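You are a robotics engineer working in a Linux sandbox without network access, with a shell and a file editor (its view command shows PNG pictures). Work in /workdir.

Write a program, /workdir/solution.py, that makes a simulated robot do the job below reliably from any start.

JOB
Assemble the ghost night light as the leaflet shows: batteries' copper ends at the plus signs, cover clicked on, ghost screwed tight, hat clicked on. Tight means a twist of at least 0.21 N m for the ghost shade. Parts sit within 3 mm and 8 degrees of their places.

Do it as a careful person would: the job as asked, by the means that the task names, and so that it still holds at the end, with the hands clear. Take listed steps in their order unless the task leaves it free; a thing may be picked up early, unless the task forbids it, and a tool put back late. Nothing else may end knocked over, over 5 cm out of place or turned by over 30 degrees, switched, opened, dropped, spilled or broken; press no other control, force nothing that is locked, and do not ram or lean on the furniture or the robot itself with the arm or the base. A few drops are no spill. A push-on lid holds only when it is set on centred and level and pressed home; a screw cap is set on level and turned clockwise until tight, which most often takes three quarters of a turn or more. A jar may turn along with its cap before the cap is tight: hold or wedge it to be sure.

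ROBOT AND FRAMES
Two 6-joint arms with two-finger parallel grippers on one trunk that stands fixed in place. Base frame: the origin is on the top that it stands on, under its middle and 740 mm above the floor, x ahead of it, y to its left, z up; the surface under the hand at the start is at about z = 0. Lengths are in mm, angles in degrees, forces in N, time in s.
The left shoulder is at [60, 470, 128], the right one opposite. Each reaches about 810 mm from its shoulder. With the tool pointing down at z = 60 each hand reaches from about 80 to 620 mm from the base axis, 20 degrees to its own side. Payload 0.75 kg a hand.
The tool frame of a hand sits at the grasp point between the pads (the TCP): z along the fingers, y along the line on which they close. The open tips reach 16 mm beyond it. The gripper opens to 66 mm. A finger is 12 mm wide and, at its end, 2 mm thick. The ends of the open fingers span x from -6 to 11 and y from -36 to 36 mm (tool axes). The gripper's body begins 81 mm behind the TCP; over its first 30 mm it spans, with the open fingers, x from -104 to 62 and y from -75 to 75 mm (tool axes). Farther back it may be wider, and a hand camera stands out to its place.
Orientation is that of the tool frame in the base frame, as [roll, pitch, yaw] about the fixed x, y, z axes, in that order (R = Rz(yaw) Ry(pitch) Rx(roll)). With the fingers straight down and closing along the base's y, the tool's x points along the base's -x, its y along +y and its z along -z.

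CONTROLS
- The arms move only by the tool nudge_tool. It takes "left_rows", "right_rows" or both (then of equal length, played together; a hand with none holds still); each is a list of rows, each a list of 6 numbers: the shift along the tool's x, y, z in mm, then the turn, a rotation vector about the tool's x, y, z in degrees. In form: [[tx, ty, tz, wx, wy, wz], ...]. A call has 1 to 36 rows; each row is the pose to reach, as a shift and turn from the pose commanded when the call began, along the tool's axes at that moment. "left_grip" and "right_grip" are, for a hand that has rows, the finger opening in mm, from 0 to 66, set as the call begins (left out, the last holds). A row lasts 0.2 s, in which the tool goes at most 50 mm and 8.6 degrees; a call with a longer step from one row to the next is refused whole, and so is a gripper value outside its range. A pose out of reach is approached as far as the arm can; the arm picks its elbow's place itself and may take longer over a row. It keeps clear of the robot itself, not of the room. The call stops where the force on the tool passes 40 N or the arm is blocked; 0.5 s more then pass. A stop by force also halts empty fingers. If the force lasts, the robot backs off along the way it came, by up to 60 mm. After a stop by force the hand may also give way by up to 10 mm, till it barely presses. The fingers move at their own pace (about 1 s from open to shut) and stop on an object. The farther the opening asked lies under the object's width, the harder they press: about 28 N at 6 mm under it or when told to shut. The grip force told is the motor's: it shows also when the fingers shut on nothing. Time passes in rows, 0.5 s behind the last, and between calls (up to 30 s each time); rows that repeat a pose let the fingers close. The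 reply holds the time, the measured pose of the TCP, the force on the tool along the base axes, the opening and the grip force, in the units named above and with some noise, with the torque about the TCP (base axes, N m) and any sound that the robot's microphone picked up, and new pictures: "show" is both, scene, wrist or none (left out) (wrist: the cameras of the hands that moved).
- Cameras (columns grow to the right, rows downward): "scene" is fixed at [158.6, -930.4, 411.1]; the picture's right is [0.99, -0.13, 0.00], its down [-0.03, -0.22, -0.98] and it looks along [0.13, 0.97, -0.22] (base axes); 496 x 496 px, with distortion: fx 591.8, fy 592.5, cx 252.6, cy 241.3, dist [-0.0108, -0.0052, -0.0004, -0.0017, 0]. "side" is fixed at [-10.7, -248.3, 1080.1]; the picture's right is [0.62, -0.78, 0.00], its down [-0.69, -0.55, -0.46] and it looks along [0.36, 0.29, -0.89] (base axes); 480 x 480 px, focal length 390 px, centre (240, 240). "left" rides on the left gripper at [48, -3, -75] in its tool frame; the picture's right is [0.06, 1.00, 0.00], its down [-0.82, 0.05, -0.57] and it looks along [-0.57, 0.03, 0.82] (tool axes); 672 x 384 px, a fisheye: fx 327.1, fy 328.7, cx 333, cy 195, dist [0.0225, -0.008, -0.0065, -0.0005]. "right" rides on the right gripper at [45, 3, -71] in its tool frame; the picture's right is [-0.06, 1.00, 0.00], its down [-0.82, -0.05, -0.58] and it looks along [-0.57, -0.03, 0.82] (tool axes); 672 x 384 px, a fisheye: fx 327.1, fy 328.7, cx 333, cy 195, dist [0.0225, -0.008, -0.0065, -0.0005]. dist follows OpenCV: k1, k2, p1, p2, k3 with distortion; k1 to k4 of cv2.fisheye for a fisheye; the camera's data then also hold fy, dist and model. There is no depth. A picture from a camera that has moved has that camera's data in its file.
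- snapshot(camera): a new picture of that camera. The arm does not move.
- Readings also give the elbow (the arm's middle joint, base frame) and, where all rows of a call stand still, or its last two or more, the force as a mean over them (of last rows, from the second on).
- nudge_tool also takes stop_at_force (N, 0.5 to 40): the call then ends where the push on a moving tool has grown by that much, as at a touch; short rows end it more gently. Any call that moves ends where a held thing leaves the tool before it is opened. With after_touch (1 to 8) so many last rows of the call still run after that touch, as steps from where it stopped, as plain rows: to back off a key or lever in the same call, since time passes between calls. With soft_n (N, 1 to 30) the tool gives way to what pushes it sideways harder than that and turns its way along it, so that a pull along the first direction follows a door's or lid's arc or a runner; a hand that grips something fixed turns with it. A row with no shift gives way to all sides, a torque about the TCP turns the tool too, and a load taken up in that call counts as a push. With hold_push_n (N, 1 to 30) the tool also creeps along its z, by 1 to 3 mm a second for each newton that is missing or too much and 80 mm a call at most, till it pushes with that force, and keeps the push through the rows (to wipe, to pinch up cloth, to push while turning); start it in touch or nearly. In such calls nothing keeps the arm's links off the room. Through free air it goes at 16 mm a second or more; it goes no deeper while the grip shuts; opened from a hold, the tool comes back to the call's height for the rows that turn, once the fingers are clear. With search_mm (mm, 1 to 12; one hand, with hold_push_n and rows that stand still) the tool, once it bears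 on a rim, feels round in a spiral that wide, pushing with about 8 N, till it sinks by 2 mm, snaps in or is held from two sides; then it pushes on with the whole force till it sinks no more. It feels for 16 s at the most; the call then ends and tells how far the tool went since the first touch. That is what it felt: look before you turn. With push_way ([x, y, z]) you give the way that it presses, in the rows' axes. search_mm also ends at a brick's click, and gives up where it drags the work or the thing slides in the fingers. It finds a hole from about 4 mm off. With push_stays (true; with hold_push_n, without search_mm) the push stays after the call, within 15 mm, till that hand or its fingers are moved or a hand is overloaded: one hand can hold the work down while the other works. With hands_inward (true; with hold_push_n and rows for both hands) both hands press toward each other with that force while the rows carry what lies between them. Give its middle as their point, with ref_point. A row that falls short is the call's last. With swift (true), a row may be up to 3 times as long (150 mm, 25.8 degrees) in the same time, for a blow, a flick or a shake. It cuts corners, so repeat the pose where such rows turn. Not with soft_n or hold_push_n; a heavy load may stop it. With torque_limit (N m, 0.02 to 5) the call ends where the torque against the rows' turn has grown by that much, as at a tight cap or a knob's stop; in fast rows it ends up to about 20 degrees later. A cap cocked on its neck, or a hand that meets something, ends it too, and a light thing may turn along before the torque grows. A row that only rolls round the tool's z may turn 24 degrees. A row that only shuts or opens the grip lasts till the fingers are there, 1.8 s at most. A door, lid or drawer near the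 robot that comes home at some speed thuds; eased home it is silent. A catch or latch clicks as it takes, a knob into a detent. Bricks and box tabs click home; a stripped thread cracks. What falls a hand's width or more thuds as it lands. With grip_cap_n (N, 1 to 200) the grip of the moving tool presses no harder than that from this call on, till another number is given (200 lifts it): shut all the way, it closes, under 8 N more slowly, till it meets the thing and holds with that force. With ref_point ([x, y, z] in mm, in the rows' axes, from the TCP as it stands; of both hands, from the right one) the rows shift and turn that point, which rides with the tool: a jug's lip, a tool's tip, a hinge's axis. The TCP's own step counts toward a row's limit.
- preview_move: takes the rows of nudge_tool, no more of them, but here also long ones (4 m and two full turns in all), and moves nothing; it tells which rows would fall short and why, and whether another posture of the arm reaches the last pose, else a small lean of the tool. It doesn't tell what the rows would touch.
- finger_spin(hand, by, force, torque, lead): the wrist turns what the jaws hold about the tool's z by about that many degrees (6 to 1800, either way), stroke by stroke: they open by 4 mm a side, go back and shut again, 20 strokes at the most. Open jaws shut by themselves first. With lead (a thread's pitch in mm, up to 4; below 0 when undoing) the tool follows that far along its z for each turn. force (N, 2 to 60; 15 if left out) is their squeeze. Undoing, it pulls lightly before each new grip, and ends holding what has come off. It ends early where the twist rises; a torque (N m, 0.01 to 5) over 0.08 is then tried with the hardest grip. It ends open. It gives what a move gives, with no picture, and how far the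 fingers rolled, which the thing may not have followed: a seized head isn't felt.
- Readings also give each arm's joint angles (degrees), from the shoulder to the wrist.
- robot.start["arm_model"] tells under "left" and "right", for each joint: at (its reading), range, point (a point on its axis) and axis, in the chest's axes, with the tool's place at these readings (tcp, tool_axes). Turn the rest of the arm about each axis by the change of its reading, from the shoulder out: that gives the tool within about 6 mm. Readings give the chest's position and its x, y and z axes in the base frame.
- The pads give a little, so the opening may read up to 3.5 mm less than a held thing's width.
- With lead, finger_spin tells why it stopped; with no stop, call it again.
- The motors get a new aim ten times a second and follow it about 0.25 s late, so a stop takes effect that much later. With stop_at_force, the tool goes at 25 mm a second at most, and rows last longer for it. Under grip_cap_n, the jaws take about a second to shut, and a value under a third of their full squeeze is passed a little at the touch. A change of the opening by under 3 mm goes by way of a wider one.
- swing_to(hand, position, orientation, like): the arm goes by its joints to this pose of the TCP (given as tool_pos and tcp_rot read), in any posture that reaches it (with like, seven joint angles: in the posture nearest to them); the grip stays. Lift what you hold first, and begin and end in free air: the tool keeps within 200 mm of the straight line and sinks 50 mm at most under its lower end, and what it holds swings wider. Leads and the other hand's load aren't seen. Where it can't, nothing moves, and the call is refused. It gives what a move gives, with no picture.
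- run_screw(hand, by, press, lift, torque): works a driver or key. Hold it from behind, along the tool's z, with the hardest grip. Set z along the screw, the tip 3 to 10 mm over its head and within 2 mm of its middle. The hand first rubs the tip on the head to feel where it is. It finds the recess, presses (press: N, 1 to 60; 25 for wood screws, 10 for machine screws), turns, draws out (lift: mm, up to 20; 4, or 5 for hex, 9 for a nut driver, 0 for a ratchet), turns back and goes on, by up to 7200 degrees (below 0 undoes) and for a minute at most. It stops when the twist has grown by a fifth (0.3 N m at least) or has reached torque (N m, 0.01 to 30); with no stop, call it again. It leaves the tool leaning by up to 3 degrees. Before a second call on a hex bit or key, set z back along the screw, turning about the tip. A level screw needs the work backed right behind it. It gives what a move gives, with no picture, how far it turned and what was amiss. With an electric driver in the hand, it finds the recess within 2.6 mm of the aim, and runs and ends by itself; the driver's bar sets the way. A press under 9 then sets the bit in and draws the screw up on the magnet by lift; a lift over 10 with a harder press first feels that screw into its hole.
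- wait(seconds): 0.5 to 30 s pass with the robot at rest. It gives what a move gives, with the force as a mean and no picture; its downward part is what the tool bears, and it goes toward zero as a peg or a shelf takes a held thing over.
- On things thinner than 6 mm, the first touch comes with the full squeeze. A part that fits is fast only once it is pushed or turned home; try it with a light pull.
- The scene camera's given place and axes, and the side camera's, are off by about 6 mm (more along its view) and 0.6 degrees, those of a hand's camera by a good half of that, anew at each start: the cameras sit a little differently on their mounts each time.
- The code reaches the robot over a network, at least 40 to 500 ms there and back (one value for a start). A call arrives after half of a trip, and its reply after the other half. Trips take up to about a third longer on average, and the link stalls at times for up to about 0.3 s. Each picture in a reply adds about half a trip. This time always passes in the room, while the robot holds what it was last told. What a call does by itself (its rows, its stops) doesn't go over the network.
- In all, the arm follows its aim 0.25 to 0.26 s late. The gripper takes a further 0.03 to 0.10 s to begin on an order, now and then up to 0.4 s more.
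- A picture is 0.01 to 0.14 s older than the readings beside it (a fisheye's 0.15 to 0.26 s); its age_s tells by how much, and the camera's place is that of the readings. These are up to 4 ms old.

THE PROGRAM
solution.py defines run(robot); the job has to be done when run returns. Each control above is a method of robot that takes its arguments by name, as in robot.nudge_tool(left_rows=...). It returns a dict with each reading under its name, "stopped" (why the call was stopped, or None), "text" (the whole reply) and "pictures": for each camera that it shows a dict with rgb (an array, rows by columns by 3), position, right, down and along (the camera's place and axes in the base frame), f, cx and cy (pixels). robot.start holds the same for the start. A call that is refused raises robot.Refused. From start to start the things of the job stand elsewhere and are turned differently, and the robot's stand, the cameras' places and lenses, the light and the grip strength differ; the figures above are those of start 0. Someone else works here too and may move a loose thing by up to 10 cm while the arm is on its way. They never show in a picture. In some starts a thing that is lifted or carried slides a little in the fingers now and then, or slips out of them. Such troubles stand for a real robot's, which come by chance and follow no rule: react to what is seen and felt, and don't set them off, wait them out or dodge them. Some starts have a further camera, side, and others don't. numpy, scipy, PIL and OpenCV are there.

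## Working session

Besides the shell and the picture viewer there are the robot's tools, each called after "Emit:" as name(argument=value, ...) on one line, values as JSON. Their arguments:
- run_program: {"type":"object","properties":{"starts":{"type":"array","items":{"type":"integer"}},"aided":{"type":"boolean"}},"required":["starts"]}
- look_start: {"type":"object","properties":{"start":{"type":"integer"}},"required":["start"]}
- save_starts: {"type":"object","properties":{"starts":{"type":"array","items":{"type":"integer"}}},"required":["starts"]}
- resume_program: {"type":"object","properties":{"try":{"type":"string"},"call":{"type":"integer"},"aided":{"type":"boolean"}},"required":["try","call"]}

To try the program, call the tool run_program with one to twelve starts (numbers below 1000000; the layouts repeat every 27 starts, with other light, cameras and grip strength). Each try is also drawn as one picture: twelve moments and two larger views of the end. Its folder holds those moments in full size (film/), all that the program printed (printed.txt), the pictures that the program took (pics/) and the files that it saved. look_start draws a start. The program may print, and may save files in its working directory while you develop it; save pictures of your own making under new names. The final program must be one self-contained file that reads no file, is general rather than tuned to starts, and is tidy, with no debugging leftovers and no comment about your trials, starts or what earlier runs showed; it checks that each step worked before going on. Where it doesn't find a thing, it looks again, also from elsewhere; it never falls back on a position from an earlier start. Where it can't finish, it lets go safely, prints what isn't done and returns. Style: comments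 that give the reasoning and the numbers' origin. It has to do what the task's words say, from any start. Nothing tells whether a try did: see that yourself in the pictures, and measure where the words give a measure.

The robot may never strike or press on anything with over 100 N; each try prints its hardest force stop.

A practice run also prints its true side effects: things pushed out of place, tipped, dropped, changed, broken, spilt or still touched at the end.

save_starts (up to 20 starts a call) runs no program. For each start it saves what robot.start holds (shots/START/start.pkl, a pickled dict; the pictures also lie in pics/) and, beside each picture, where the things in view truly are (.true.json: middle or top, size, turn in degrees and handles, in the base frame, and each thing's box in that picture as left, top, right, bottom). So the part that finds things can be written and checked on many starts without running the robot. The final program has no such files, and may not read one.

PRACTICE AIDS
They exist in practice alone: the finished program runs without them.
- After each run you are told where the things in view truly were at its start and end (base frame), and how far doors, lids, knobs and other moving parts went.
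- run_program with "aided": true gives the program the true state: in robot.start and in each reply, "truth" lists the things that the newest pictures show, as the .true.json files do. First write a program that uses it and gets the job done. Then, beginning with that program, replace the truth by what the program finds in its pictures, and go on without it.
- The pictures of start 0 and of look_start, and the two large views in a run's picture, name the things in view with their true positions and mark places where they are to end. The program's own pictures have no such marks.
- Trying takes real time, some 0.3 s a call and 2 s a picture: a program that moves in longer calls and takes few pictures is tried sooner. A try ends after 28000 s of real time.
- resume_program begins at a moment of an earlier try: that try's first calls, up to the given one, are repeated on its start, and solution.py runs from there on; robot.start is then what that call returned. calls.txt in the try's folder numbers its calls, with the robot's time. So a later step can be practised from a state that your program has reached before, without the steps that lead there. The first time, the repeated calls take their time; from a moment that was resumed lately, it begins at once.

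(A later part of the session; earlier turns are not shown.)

Emit:
run_program(starts=[92,93,94,95,96,97,98,99,100,101,102,106], aided=false)

```text
start 92: the program ran to its end; ended at 531 s after 328 calls; force stops 0; side effects: none; picture: runs/067_start92/film.png
truly, at the start (base frame, mm): green battery middle [183.0, 328.0, 7.0], turned 144.0 degrees; green battery middle [381.0, 294.0, 7.0], turned 39.0 degrees; bulb cover middle [470.0, 205.0, 11.0], turned -173.0 degrees; ghost shade middle [222.0, 187.0, 48.0], turned 55.0 degrees; witch hat middle [305.0, 52.0, 23.0], turned 9.0 degrees; eyeball stopper middle [261.0, -359.0, 25.0], turned -90.0 degrees; potion stand middle [366.0, -297.0, 10.0], turned -90.0 degrees; pumpkin stopper middle [261.0, -315.0, 26.0], turned -90.0 degrees; leaflet middle [645.0, -297.0, 133.0], turned -90.0 degrees; oval potion bottle middle [261.0, -212.0, 35.0], turned -110.0 degrees; round potion bottle middle [416.0, -132.0, 35.0], turned -70.0 degrees; six-sided potion bottle middle [261.0, -137.0, 35.0], turned -75.0 degrees; square potion bottle middle [341.0, -92.0, 35.0], turned -115.0 degrees; night light base middle [361.0, 183.0, 15.0], turned -90.0 degrees
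truly, at the end (base frame, mm): green battery middle [346.0, 184.0, 17.0], turned -90.0 degrees; green battery middle [376.0, 184.0, 16.0], turned -90.0 degrees; bulb cover middle [361.0, 184.0, 36.0], turned -90.0 degrees; ghost shade middle [361.0, 184.0, 82.0], turned 80.0 degrees; witch hat middle [361.0, 184.0, 146.0], turned 25.0 degrees; eyeball stopper middle [261.0, -359.0, 25.0], turned -90.0 degrees; potion stand middle [366.0, -297.0, 10.0], turned -90.0 degrees; pumpkin stopper middle [261.0, -315.0, 26.0], turned -90.0 degrees; night light base middle [361.0, 184.0, 15.0], turned -90.0 degrees; leaflet middle [645.0, -297.0, 133.0], turned -90.0 degrees; oval potion bottle middle [261.0, -212.0, 35.0], turned -110.0 degrees; leaflet middle [636.0, 150.0, 133.0], turned -91.0 degrees; round potion bottle middle [416.0, -132.0, 35.0], turned -70.0 degrees; six-sided potion bottle middle [261.0, -137.0, 35.0], turned -75.0 degrees; square potion bottle middle [341.0, -92.0, 35.0], turned -115.0 degrees
Not yet done (cover clicked on): the cover didn't snap on. Trying again.

start 93: the program ran to its end; ended at 590 s after 349 calls; force stops 0; side effects: none; picture: runs/067_start93/film.png
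truly, at the start (base frame, mm): green battery middle [239.0, 31.0, 7.0], turned -166.0 degrees; green battery middle [246.0, 113.0, 7.0], turned -125.0 degrees; bulb cover middle [441.0, 382.0, 11.0], turned -129.0 degrees; ghost shade middle [512.0, 90.0, 48.0], turned 16.0 degrees; witch hat middle [410.0, 47.0, 23.0], turned 91.0 degrees; night light base middle [361.0, 183.0, 15.0], turned -90.0 degrees; eyeball stopper middle [261.0, -360.0, 25.0], turned -90.0 degrees; pumpkin stopper middle [261.0, -315.0, 26.0], turned -90.0 degrees; potion stand middle [366.0, -297.0, 10.0], turned -90.0 degrees; leaflet middle [645.0, -297.0, 133.0], turned -90.0 degrees; leaflet middle [670.0, 212.0, 133.0], turned -88.0 degrees
truly, at the end (base frame, mm): green battery middle [376.0, 183.0, 17.0], turned -90.0 degrees; green battery middle [346.0, 183.0, 16.0], turned -89.0 degrees; bulb cover middle [361.0, 183.0, 36.0], turned 90.0 degrees; ghost shade middle [361.0, 183.0, 82.0], turned 22.0 degrees; witch hat middle [361.0, 183.0, 146.0], turned 135.0 degrees; night light base middle [361.0, 183.0, 15.0], turned -90.0 degrees; eyeball stopper middle [261.0, -360.0, 25.0], turned -90.0 degrees; leaflet middle [670.0, 212.0, 133.0], turned -88.0 degrees; pumpkin stopper middle [261.0, -315.0, 26.0], turned -90.0 degrees; potion stand middle [366.0, -297.0, 10.0], turned -90.0 degrees; leaflet middle [645.0, -297.0, 133.0], turned -90.0 degrees
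Not yet done (cover clicked on): the cover didn't snap on. Trying again.

start 94: the program ran to its end; ended at 464 s after 323 calls; force stops 0; side effects: none; picture: runs/067_start94/film.png
truly, at the start (base frame, mm): green battery middle [234.0, 242.0, 7.0], turned -179.0 degrees; green battery middle [228.0, 149.0, 7.0], turned -34.0 degrees; bulb cover middle [367.0, 335.0, 12.0], turned -113.0 degrees; ghost shade middle [316.0, -14.0, 48.0], turned -125.0 degrees; witch hat middle [215.0, 53.0, 23.0], turned -50.0 degrees; eyeball stopper middle [261.0, -359.0, 25.0], turned -90.0 degrees; potion stand middle [366.0, -297.0, 10.0], turned -90.0 degrees; pumpkin stopper middle [261.0, -315.0, 26.0], turned -90.0 degrees; leaflet middle [645.0, -297.0, 133.0], turned -90.0 degrees; night light base middle [361.0, 183.0, 15.0], turned -90.0 degrees; oval potion bottle middle [261.0, -212.0, 35.0], turned -110.0 degrees; round potion bottle middle [416.0, -132.0, 35.0], turned -70.0 degrees; six-sided potion bottle middle [261.0, -137.0, 35.0], turned -75.0 degrees; square potion bottle middle [341.0, -92.0, 35.0], turned -115.0 degrees; leaflet middle [670.0, 292.0, 133.0], turned -87.0 degrees
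truly, at the end (base frame, mm): green battery middle [346.0, 183.0, 17.0], turned -90.0 degrees; green battery middle [375.0, 183.0, 17.0], turned -91.0 degrees; bulb cover middle [360.0, 183.0, 36.0], turned -90.0 degrees; ghost shade middle [360.0, 183.0, 82.0], turned -91.0 degrees; witch hat middle [360.0, 183.0, 146.0], turned -21.0 degrees; eyeball stopper middle [261.0, -359.0, 25.0], turned -90.0 degrees; potion stand middle [366.0, -297.0, 10.0], turned -90.0 degrees; pumpkin stopper middle [261.0, -315.0, 26.0], turned -90.0 degrees; night light base middle [360.0, 183.0, 15.0], turned -90.0 degrees; leaflet middle [670.0, 292.0, 133.0], turned -87.0 degrees; leaflet middle [645.0, -297.0, 133.0], turned -90.0 degrees; oval potion bottle middle [261.0, -212.0, 35.0], turned -110.0 degrees; round potion bottle middle [416.0, -132.0, 35.0], turned -70.0 degrees; six-sided potion bottle middle [261.0, -137.0, 35.0], turned -75.0 degrees; square potion bottle middle [341.0, -92.0, 35.0], turned -115.0 degrees
Not yet done (cover clicked on): the cover didn't snap on. Trying again.

start 95: the program ran to its end; ended at 566 s after 350 calls; force stops 0; side effects: none; picture: runs/067_start95/film.png
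truly, at the start (base frame, mm): green battery middle [102.0, 130.0, 7.0], turned -68.0 degrees; green battery middle [245.0, 84.0, 7.0], turned -170.0 degrees; bulb cover middle [364.0, 302.0, 11.0], turned 3.0 degrees; ghost shade middle [488.0, 237.0, 48.0], turned 94.0 degrees; witch hat middle [387.0, 77.0, 23.0], turned 159.0 degrees; eyeball stopper middle [261.0, -359.0, 25.0], turned -90.0 degrees; potion stand middle [366.0, -297.0, 10.0], turned -90.0 degrees; pumpkin stopper middle [261.0, -315.0, 26.0], turned -90.0 degrees; leaflet middle [645.0, -297.0, 133.0], turned -90.0 degrees; oval potion bottle middle [261.0, -212.0, 35.0], turned -110.0 degrees; night light base middle [361.0, 183.0, 15.0], turned -90.0 degrees; round potion bottle middle [416.0, -132.0, 35.0], turned -70.0 degrees; six-sided potion bottle middle [261.0, -137.0, 35.0], turned -75.0 degrees; square potion bottle middle [341.0, -92.0, 35.0], turned -115.0 degrees; leaflet middle [667.0, 210.0, 133.0], turned -92.0 degrees
truly, at the end (base frame, mm): green battery middle [346.0, 184.0, 17.0], turned -89.0 degrees; green battery middle [376.0, 184.0, 17.0], turned -90.0 degrees; bulb cover middle [360.0, 184.0, 36.0], turned 90.0 degrees; ghost shade middle [360.0, 184.0, 82.0], turned -120.0 degrees; witch hat middle [360.0, 184.0, 146.0], turned -176.0 degrees; eyeball stopper middle [261.0, -359.0, 25.0], turned -90.0 degrees; potion stand middle [366.0, -297.0, 10.0], turned -90.0 degrees; pumpkin stopper middle [261.0, -315.0, 26.0], turned -90.0 degrees; night light base middle [360.0, 184.0, 15.0], turned -90.0 degrees; leaflet middle [645.0, -297.0, 133.0], turned -90.0 degrees; leaflet middle [667.0, 210.0, 133.0], turned -92.0 degrees; oval potion bottle middle [261.0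, -212.0, 35.0], turned -110.0 degrees; round potion bottle middle [416.0, -132.0, 35.0], turned -70.0 degrees; six-sided potion bottle middle [261.0, -137.0, 35.0], turned -75.0 degrees; square potion bottle middle [341.0, -92.0, 35.0], turned -115.0 degrees
Not yet done (first battery in): the battery isn't where it was. Trying again.
Not yet done (cover clicked on): the cover didn't snap on. Trying again.

start 96: the program ran to its end; ended at 381 s after 277 calls; force stops 0; side effects: none; picture: runs/067_start96/film.png
truly, at the start (base frame, mm): green battery middle [205.0, 70.0, 7.0], turned 174.0 degrees; green battery middle [256.0, 225.0, 7.0], turned 103.0 degrees; bulb cover middle [387.0, 398.0, 11.0], turned -57.0 degrees; ghost shade middle [499.0, 80.0, 48.0], turned -98.0 degrees; witch hat middle [309.0, 35.0, 23.0], turned -162.0 degrees; square potion bottle middle [341.0, -92.0, 35.0], turned -115.0 degrees; six-sided potion bottle middle [261.0, -137.0, 35.0], turned -75.0 degrees; round potion bottle middle [416.0, -132.0, 35.0], turned -70.0 degrees; night light base middle [361.0, 183.0, 15.0], turned -90.0 degrees; oval potion bottle middle [261.0, -212.0, 35.0], turned -110.0 degrees; potion stand middle [366.0, -297.0, 10.0], turned -90.0 degrees; pumpkin stopper middle [261.0, -315.0, 26.0], turned -90.0 degrees; eyeball stopper middle [261.0, -360.0, 25.0], turned -90.0 degrees; leaflet middle [658.0, 193.0, 133.0], turned -92.0 degrees
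truly, at the end (base frame, mm): green battery middle [375.0, 183.0, 17.0], turned -90.0 degrees; green battery middle [345.0, 183.0, 16.0], turned -90.0 degrees; bulb cover middle [360.0, 183.0, 36.0], turned -90.0 degrees; ghost shade middle [360.0, 183.0, 82.0], turned -94.0 degrees; witch hat middle [360.0, 183.0, 146.0], turned -147.0 degrees; eyeball stopper middle [261.0, -360.0, 25.0], turned -90.0 degrees; pumpkin stopper middle [261.0, -315.0, 26.0], turned -90.0 degrees; potion stand middle [366.0, -297.0, 10.0], turned -90.0 degrees; night light base middle [360.0, 183.0, 15.0], turned -90.0 degrees; oval potion bottle middle [261.0, -212.0, 35.0], turned -110.0 degrees; leaflet middle [658.0, 193.0, 133.0], turned -92.0 degrees; six-sided potion bottle middle [261.0, -137.0, 35.0], turned -75.0 degrees; round potion bottle middle [416.0, -132.0, 35.0], turned -70.0 degrees; leaflet middle [645.0, -297.0, 133.0], turned -90.0 degrees; square potion bottle middle [341.0, -92.0, 35.0], turned -115.0 degrees

start 97: the program ran to its end; ended at 563 s after 331 calls; force stops 0; side effects: none; picture: runs/067_start97/film.png
truly, at the start (base frame, mm): green battery middle [129.0, 163.0, 7.0], turned 51.0 degrees; green battery middle [390.0, 308.0, 7.0], turned -27.0 degrees; bulb cover middle [310.0, 397.0, 11.0], turned 2.0 degrees; ghost shade middle [361.0, 73.0, 48.0], turned 150.0 degrees; witch hat middle [205.0, 127.0, 23.0], turned -71.0 degrees; eyeball stopper middle [261.0, -359.0, 25.0], turned -90.0 degrees; potion stand middle [366.0, -297.0, 10.0], turned -90.0 degrees; pumpkin stopper middle [261.0, -315.0, 26.0], turned -90.0 degrees; leaflet middle [645.0, -297.0, 133.0], turned -90.0 degrees; oval potion bottle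 middle [261.0, -212.0, 35.0], turned -110.0 degrees; night light base middle [361.0, 183.0, 15.0], turned -90.0 degrees; round potion bottle middle [416.0, -132.0, 35.0], turned -70.0 degrees; six-sided potion bottle middle [261.0, -137.0, 35.0], turned -75.0 degrees; leaflet middle [633.0, 184.0, 133.0], turned -82.0 degrees; square potion bottle middle [341.0, -92.0, 35.0], turned -115.0 degrees
truly, at the end (base frame, mm): green battery middle [345.0, 183.0, 17.0], turned -91.0 degrees; green battery middle [376.0, 183.0, 17.0], turned -91.0 degrees; bulb cover middle [360.0, 183.0, 36.0], turned -90.0 degrees; ghost shade middle [360.0, 183.0, 82.0], turned 162.0 degrees; witch hat middle [360.0, 183.0, 146.0], turned -37.0 degrees; eyeball stopper middle [261.0, -359.0, 25.0], turned -90.0 degrees; potion stand middle [366.0, -297.0, 10.0], turned -90.0 degrees; pumpkin stopper middle [261.0, -315.0, 26.0], turned -90.0 degrees; night light base middle [360.0, 183.0, 15.0], turned -90.0 degrees; leaflet middle [645.0, -297.0, 133.0], turned -90.0 degrees; leaflet middle [633.0, 184.0, 133.0], turned -82.0 degrees; oval potion bottle middle [261.0, -212.0, 35.0], turned -110.0 degrees; round potion bottle middle [416.0, -132.0, 35.0], turned -70.0 degrees; six-sided potion bottle middle [261.0, -137.0, 35.0], turned -75.0 degrees; square potion bottle middle [341.0, -92.0, 35.0], turned -115.0 degrees
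Not yet done (cover clicked on): the cover didn't snap on. Trying again.

start 98: the program ran to its end; ended at 438 s after 271 calls; force stops 0; side effects: none; picture: runs/067_start98/film.png
truly, at the start (base frame, mm): green battery middle [197.0, 252.0, 7.0], turned -73.0 degrees; green battery middle [239.0, 146.0, 7.0], turned -12.0 degrees; bulb cover middle [389.0, 379.0, 11.0], turned 111.0 degrees; ghost shade middle [480.0, 178.0, 48.0], turned -52.0 degrees; witch hat middle [369.0, 75.0, 23.0], turned 98.0 degrees; eyeball stopper middle [261.0, -359.0, 25.0], turned -90.0 degrees; potion stand middle [366.0, -297.0, 10.0], turned -90.0 degrees; pumpkin stopper middle [261.0, -315.0, 26.0], turned -90.0 degrees; leaflet middle [645.0, -297.0, 133.0], turned -90.0 degrees; oval potion bottle middle [261.0, -212.0, 35.0], turned -110.0 degrees; night light base middle [361.0, 183.0, 15.0], turned -90.0 degrees; round potion bottle middle [416.0, -132.0, 35.0], turned -70.0 degrees; six-sided potion bottle middle [261.0, -137.0, 35.0], turned -75.0 degrees; square potion bottle middle [341.0, -92.0, 35.0], turned -115.0 degrees
truly, at the end (base frame, mm): green battery middle [346.0, 184.0, 17.0], turned -90.0 degrees; green battery middle [376.0, 184.0, 17.0], turned -90.0 degrees; bulb cover middle [360.0, 184.0, 36.0], turned 90.0 degrees; ghost shade middle [360.0, 184.0, 82.0], turned 96.0 degrees; witch hat middle [360.0, 184.0, 146.0], turned 134.0 degrees; eyeball stopper middle [261.0, -359.0, 25.0], turned -90.0 degrees; potion stand middle [366.0, -297.0, 10.0], turned -90.0 degrees; pumpkin stopper middle [261.0, -315.0, 26.0], turned -90.0 degrees; night light base middle [360.0, 184.0, 15.0], turned -90.0 degrees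; leaflet middle [645.0, -297.0, 133.0], turned -90.0 degrees; oval potion bottle middle [261.0, -212.0, 35.0], turned -110.0 degrees; leaflet middle [662.0, 185.0, 133.0], turned -88.0 degrees; round potion bottle middle [416.0, -132.0, 35.0], turned -70.0 degrees; six-sided potion bottle middle [261.0, -137.0, 35.0], turned -75.0 degrees; square potion bottle middle [341.0, -92.0, 35.0], turned -115.0 degrees

start 99: the program ran to its end; ended at 599 s after 433 calls; force stops 0; side effects: none; picture: runs/067_start99/film.png
truly, at the start (base frame, mm): green battery middle [488.0, 315.0, 7.0], turned -58.0 degrees; green battery middle [344.0, 42.0, 7.0], turned -150.0 degrees; bulb cover middle [374.0, 355.0, 11.0], turned -104.0 degrees; ghost shade middle [483.0, 157.0, 48.0], turned 56.0 degrees; witch hat middle [265.0, -41.0, 23.0], turned 128.0 degrees; square potion bottle middle [341.0, -92.0, 35.0], turned -115.0 degrees; six-sided potion bottle middle [261.0, -137.0, 35.0], turned -75.0 degrees; round potion bottle middle [416.0, -132.0, 35.0], turned -70.0 degrees; oval potion bottle middle [261.0, -212.0, 35.0], turned -110.0 degrees; night light base middle [361.0, 183.0, 15.0], turned -90.0 degrees; potion stand middle [366.0, -297.0, 10.0], turned -90.0 degrees; pumpkin stopper middle [261.0, -315.0, 26.0], turned -90.0 degrees; eyeball stopper middle [261.0, -360.0, 25.0], turned -90.0 degrees; leaflet middle [668.0, 221.0, 133.0], turned -89.0 degrees
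truly, at the end (base frame, mm): green battery middle [346.0, 183.0, 17.0], turned -90.0 degrees; green battery middle [376.0, 183.0, 18.0], turned -90.0 degrees; bulb cover middle [361.0, 183.0, 36.0], turned -90.0 degrees; ghost shade middle [361.0, 183.0, 82.0], turned -163.0 degrees; witch hat middle [361.0, 183.0, 146.0], turned 161.0 degrees; eyeball stopper middle [261.0, -360.0, 25.0], turned -90.0 degrees; pumpkin stopper middle [261.0, -315.0, 26.0], turned -90.0 degrees; potion stand middle [366.0, -297.0, 10.0], turned -90.0 degrees; night light base middle [361.0, 183.0, 15.0], turned -90.0 degrees; oval potion bottle middle [261.0, -212.0, 35.0], turned -110.0 degrees; leaflet middle [668.0, 221.0, 133.0], turned -89.0 degrees; six-sided potion bottle middle [261.0, -137.0, 35.0], turned -75.0 degrees; round potion bottle middle [416.0, -132.0, 35.0], turned -70.0 degrees; leaflet middle [645.0, -297.0, 133.0], turned -90.0 degrees; square potion bottle middle [341.0, -92.0, 35.0], turned -115.0 degrees
Not yet done (first battery in): the battery isn't where it was. Trying again.
Not yet done (first battery in): the battery didn't snap in. Trying again.
Not yet done (cover clicked on): the cover didn't snap on. Trying again.

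start 100: the program ran to its end; ended at 486 s after 270 calls; force stops 0; side effects: none; picture: runs/067_start100/film.png
truly, at the start (base frame, mm): green battery middle [377.0, 304.0, 7.0], turned -54.0 degrees; green battery middle [492.0, 223.0, 7.0], turned -11.0 degrees; bulb cover middle [456.0, 431.0, 11.0], turned 127.0 degrees; ghost shade middle [375.0, 36.0, 48.0], turned 129.0 degrees; witch hat middle [149.0, 176.0, 23.0], turned -98.0 degrees; eyeball stopper middle [261.0, -359.0, 25.0], turned -90.0 degrees; potion stand middle [366.0, -297.0, 10.0], turned -90.0 degrees; pumpkin stopper middle [261.0, -315.0, 26.0], turned -90.0 degrees; leaflet middle [645.0, -297.0, 133.0], turned -90.0 degrees; oval potion bottle middle [261.0, -212.0, 35.0], turned -110.0 degrees; round potion bottle middle [416.0, -132.0, 35.0], turned -70.0 degrees; six-sided potion bottle middle [261.0, -137.0, 35.0], turned -75.0 degrees; square potion bottle middle [341.0, -92.0, 35.0], turned -115.0 degrees; night light base middle [361.0, 183.0, 15.0], turned -90.0 degrees
truly, at the end (base frame, mm): green battery middle [376.0, 184.0, 17.0], turned -90.0 degrees; green battery middle [345.0, 184.0, 17.0], turned -91.0 degrees; bulb cover middle [360.0, 184.0, 36.0], turned -90.0 degrees; ghost shade middle [360.0, 184.0, 82.0], turned 145.0 degrees; witch hat middle [360.0, 184.0, 146.0], turned -64.0 degrees; eyeball stopper middle [261.0, -359.0, 25.0], turned -90.0 degrees; potion stand middle [366.0, -297.0, 10.0], turned -90.0 degrees; pumpkin stopper middle [261.0, -315.0, 26.0], turned -90.0 degrees; night light base middle [360.0, 184.0, 15.0], turned -90.0 degrees; leaflet middle [645.0, -297.0, 133.0], turned -90.0 degrees; leaflet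 middle [637.0, 181.0, 133.0], turned -90.0 degrees; oval potion bottle middle [261.0, -212.0, 35.0], turned -110.0 degrees; round potion bottle middle [416.0, -132.0, 35.0], turned -70.0 degrees; six-sided potion bottle middle [261.0, -137.0, 35.0], turned -75.0 degrees; square potion bottle middle [341.0, -92.0, 35.0], turned -115.0 degrees

start 101: the program ran to its end; ended at 488 s after 301 calls; force stops 0; side effects: none; picture: runs/067_start101/film.png
truly, at the start (base frame, mm): green battery middle [369.0, 316.0, 7.0], turned -146.0 degrees; green battery middle [180.0, 206.0, 7.0], turned 15.0 degrees; bulb cover middle [461.0, 322.0, 11.0], turned -88.0 degrees; ghost shade middle [431.0, -11.0, 48.0], turned 171.0 degrees; witch hat middle [278.0, 49.0, 23.0], turned -131.0 degrees; eyeball stopper middle [261.0, -359.0, 25.0], turned -90.0 degrees; potion stand middle [366.0, -297.0, 10.0], turned -90.0 degrees; pumpkin stopper middle [261.0, -315.0, 26.0], turned -90.0 degrees; leaflet middle [645.0, -297.0, 133.0], turned -90.0 degrees; night light base middle [361.0, 183.0, 15.0], turned -90.0 degrees; oval potion bottle middle [261.0, -212.0, 35.0], turned -110.0 degrees; round potion bottle middle [416.0, -132.0, 35.0], turned -70.0 degrees; six-sided potion bottle middle [261.0, -137.0, 35.0], turned -75.0 degrees; square potion bottle middle [341.0, -92.0, 35.0], turned -115.0 degrees; leaflet middle [657.0, 206.0, 133.0], turned -95.0 degrees
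truly, at the end (base frame, mm): green battery middle [375.0, 184.0, 17.0], turned -90.0 degrees; green battery middle [345.0, 184.0, 17.0], turned -89.0 degrees; bulb cover middle [360.0, 184.0, 36.0], turned 90.0 degrees; ghost shade middle [360.0, 184.0, 82.0], turned -178.0 degrees; witch hat middle [360.0, 184.0, 146.0], turned -115.0 degrees; eyeball stopper middle [261.0, -359.0, 25.0], turned -90.0 degrees; potion stand middle [366.0, -297.0, 10.0], turned -90.0 degrees; pumpkin stopper middle [261.0, -315.0, 26.0], turned -90.0 degrees; night light base middle [360.0, 184.0, 15.0], turned -90.0 degrees; leaflet middle [645.0, -297.0, 133.0], turned -90.0 degrees; leaflet middle [657.0, 206.0, 133.0], turned -95.0 degrees; oval potion bottle middle [261.0, -212.0, 35.0], turned -110.0 degrees; round potion bottle middle [416.0, -132.0, 35.0], turned -70.0 degrees; six-sided potion bottle middle [261.0, -137.0, 35.0], turned -75.0 degrees; square potion bottle middle [341.0, -92.0, 35.0], turned -115.0 degrees
Not yet done (second battery in): the battery isn't where it was. Trying again.

start 102: the program ran to its end; ended at 449 s after 325 calls; force stops 0; side effects: none; picture: runs/067_start102/film.png
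truly, at the start (base frame, mm): green battery middle [150.0, 134.0, 7.0], turned -167.0 degrees; green battery middle [280.0, 390.0, 7.0], turned -44.0 degrees; bulb cover middle [378.0, 345.0, 11.0], turned -96.0 degrees; ghost shade middle [400.0, 46.0, 48.0], turned 15.0 degrees; witch hat middle [299.0, -7.0, 23.0], turned -94.0 degrees; potion stand middle [316.0, -297.0, 10.0], turned -90.0 degrees; eyeball stopper middle [211.0, -359.0, 25.0], turned -90.0 degrees; leaflet middle [595.0, -297.0, 133.0], turned -90.0 degrees; pumpkin stopper middle [211.0, -315.0, 26.0], turned -90.0 degrees; oval potion bottle middle [211.0, -212.0, 35.0], turned -110.0 degrees; round potion bottle middle [366.0, -132.0, 35.0], turned -70.0 degrees; night light base middle [311.0, 183.0, 15.0], turned -90.0 degrees; six-sided potion bottle middle [211.0, -137.0, 35.0], turned -75.0 degrees; square potion bottle middle [291.0, -92.0, 35.0], turned -115.0 degrees
truly, at the end (base frame, mm): green battery middle [326.0, 183.0, 18.0], turned -91.0 degrees; green battery middle [295.0, 183.0, 16.0], turned -90.0 degrees; bulb cover middle [310.0, 183.0, 36.0], turned -90.0 degrees; ghost shade middle [310.0, 183.0, 82.0], turned 25.0 degrees; witch hat middle [310.0, 183.0, 146.0], turned -77.0 degrees; potion stand middle [316.0, -297.0, 10.0], turned -90.0 degrees; eyeball stopper middle [211.0, -359.0, 25.0], turned -90.0 degrees; leaflet middle [595.0, -297.0, 133.0], turned -90.0 degrees; pumpkin stopper middle [211.0, -315.0, 26.0], turned -90.0 degrees; night light base middle [310.0, 183.0, 15.0], turned -90.0 degrees; leaflet middle [625.0, 153.0, 133.0], turned -91.0 degrees; oval potion bottle middle [211.0, -212.0, 35.0], turned -110.0 degrees; round potion bottle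 middle [366.0, -132.0, 35.0], turned -70.0 degrees; six-sided potion bottle middle [211.0, -137.0, 35.0], turned -75.0 degrees; square potion bottle middle [291.0, -92.0, 35.0], turned -115.0 degrees
Not yet done (cover clicked on): the cover didn't snap on. Trying again.

start 106: the program ran to its end; ended at 395 s after 261 calls; force stops 0; side effects: none; picture: runs/067_start106/film.png
truly, at the start (base frame, mm): green battery middle [160.0, 255.0, 7.0], turned 88.0 degrees; green battery middle [94.0, 237.0, 7.0], turned 27.0 degrees; bulb cover middle [315.0, 361.0, 11.0], turned 162.0 degrees; ghost shade middle [169.0, 148.0, 48.0], turned -19.0 degrees; witch hat middle [258.0, 10.0, 23.0], turned 3.0 degrees; potion stand middle [316.0, -297.0, 10.0], turned -90.0 degrees; eyeball stopper middle [211.0, -359.0, 25.0], turned -90.0 degrees; leaflet middle [595.0, -297.0, 133.0], turned -90.0 degrees; pumpkin stopper middle [211.0, -315.0, 26.0], turned -90.0 degrees; night light base middle [311.0, 183.0, 15.0], turned -90.0 degrees; oval potion bottle middle [211.0, -212.0, 35.0], turned -110.0 degrees; round potion bottle middle [366.0, -132.0, 35.0], turned -70.0 degrees; leaflet middle [625.0, 254.0, 133.0], turned -88.0 degrees; six-sided potion bottle middle [211.0, -137.0, 35.0], turned -75.0 degrees; square potion bottle middle [291.0, -92.0, 35.0], turned -115.0 degrees
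truly, at the end (base frame, mm): green battery middle [325.0, 183.0, 17.0], turned -90.0 degrees; green battery middle [295.0, 183.0, 17.0], turned -90.0 degrees; bulb cover middle [310.0, 183.0, 36.0], turned 90.0 degrees; ghost shade middle [310.0, 183.0, 82.0], turned 13.0 degrees; witch hat middle [310.0, 183.0, 146.0], turned 19.0 degrees; potion stand middle [316.0, -297.0, 10.0], turned -90.0 degrees; eyeball stopper middle [211.0, -359.0, 25.0], turned -90.0 degrees; leaflet middle [595.0, -297.0, 133.0], turned -90.0 degrees; leaflet middle [625.0, 254.0, 133.0], turned -88.0 degrees; pumpkin stopper middle [211.0, -315.0, 26.0], turned -90.0 degrees; night light base middle [310.0, 183.0, 15.0], turned -90.0 degrees; oval potion bottle middle [211.0, -212.0, 35.0], turned -110.0 degrees; round potion bottle middle [366.0, -132.0, 35.0], turned -70.0 degrees; six-sided potion bottle middle [211.0, -137.0, 35.0], turned -75.0 degrees; square potion bottle middle [291.0, -92.0, 35.0], turned -115.0 degrees
```

View /workdir/runs/067_start97/film.png

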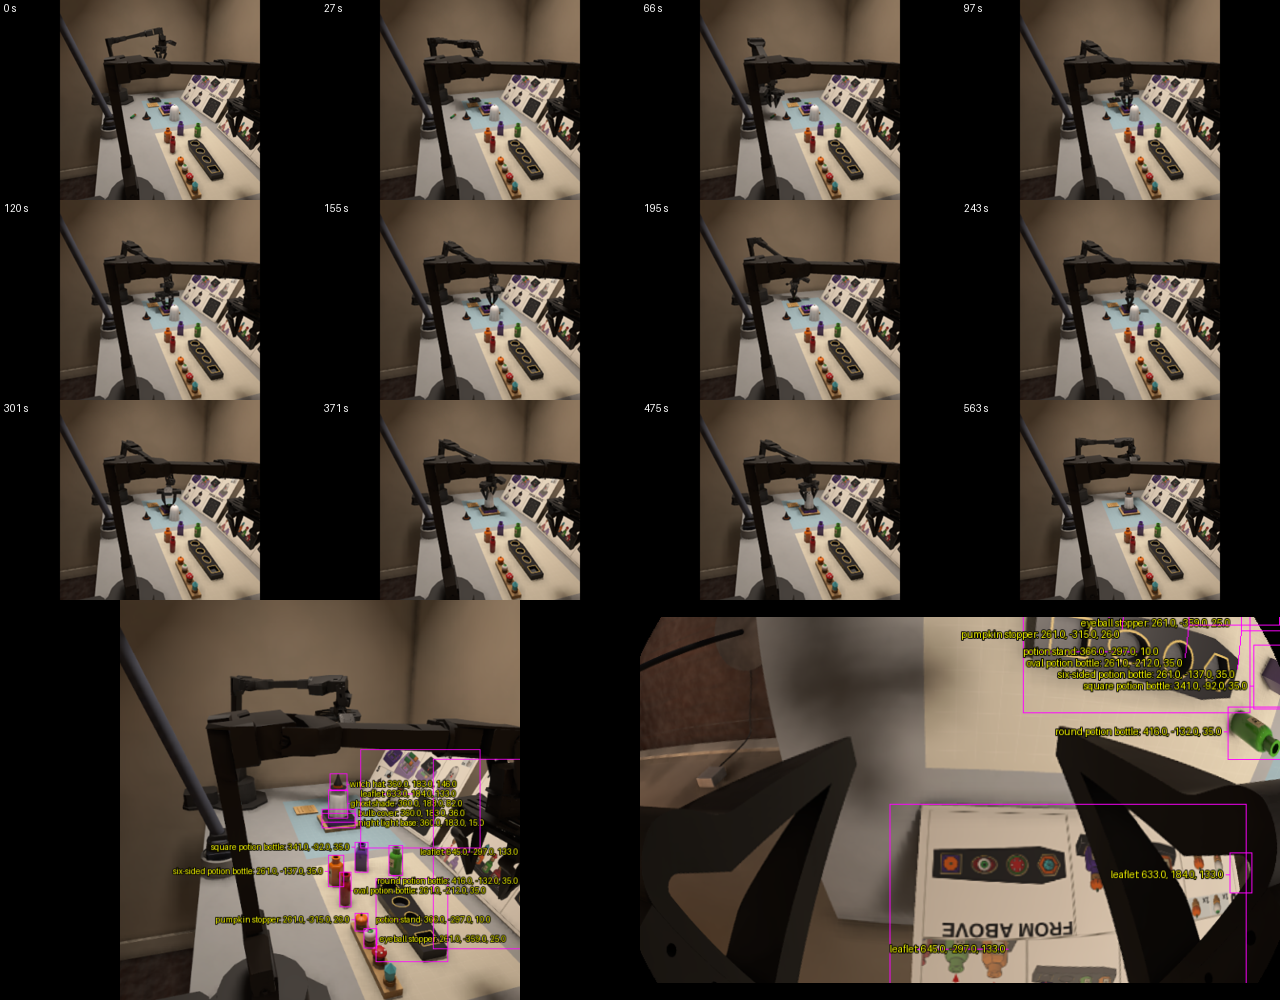

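```bash
cd /workdir && md5sum solution.py runs/067_start106/solution.py; grep -n -i "truth\|open(\|pickle\|trial\|earlier run\|start [0-9]\|debug\|todo" solution.py; grep -n "print(" solution.py; cat runs/067_*/printed.txt | sort | uniq -c
```

```text
9f89b1e1b2564e460c7af301187bacd5  solution.py
9f89b1e1b2564e460c7af301187bacd5  runs/067_start106/solution.py
1634:        print("The cover popped out of its snap: pressing it home again.")
1649:        print("Not sure that the cover is clicked on: a pop was heard, and no snap since.")
1672:                print(f"Not yet done ({name}): {why}. Trying again.")
1699:        print(f"Can't finish: {why}. Not done: {', '.join(steps)}.")
      7 Not yet done (cover clicked on): the cover didn't snap on. Trying again.
      1 Not yet done (first battery in): the battery didn't snap in. Trying again.
      2 Not yet done (first battery in): the battery isn't where it was. Trying again.
      1 Not yet done (second battery in): the battery isn't where it was. Trying again.
```

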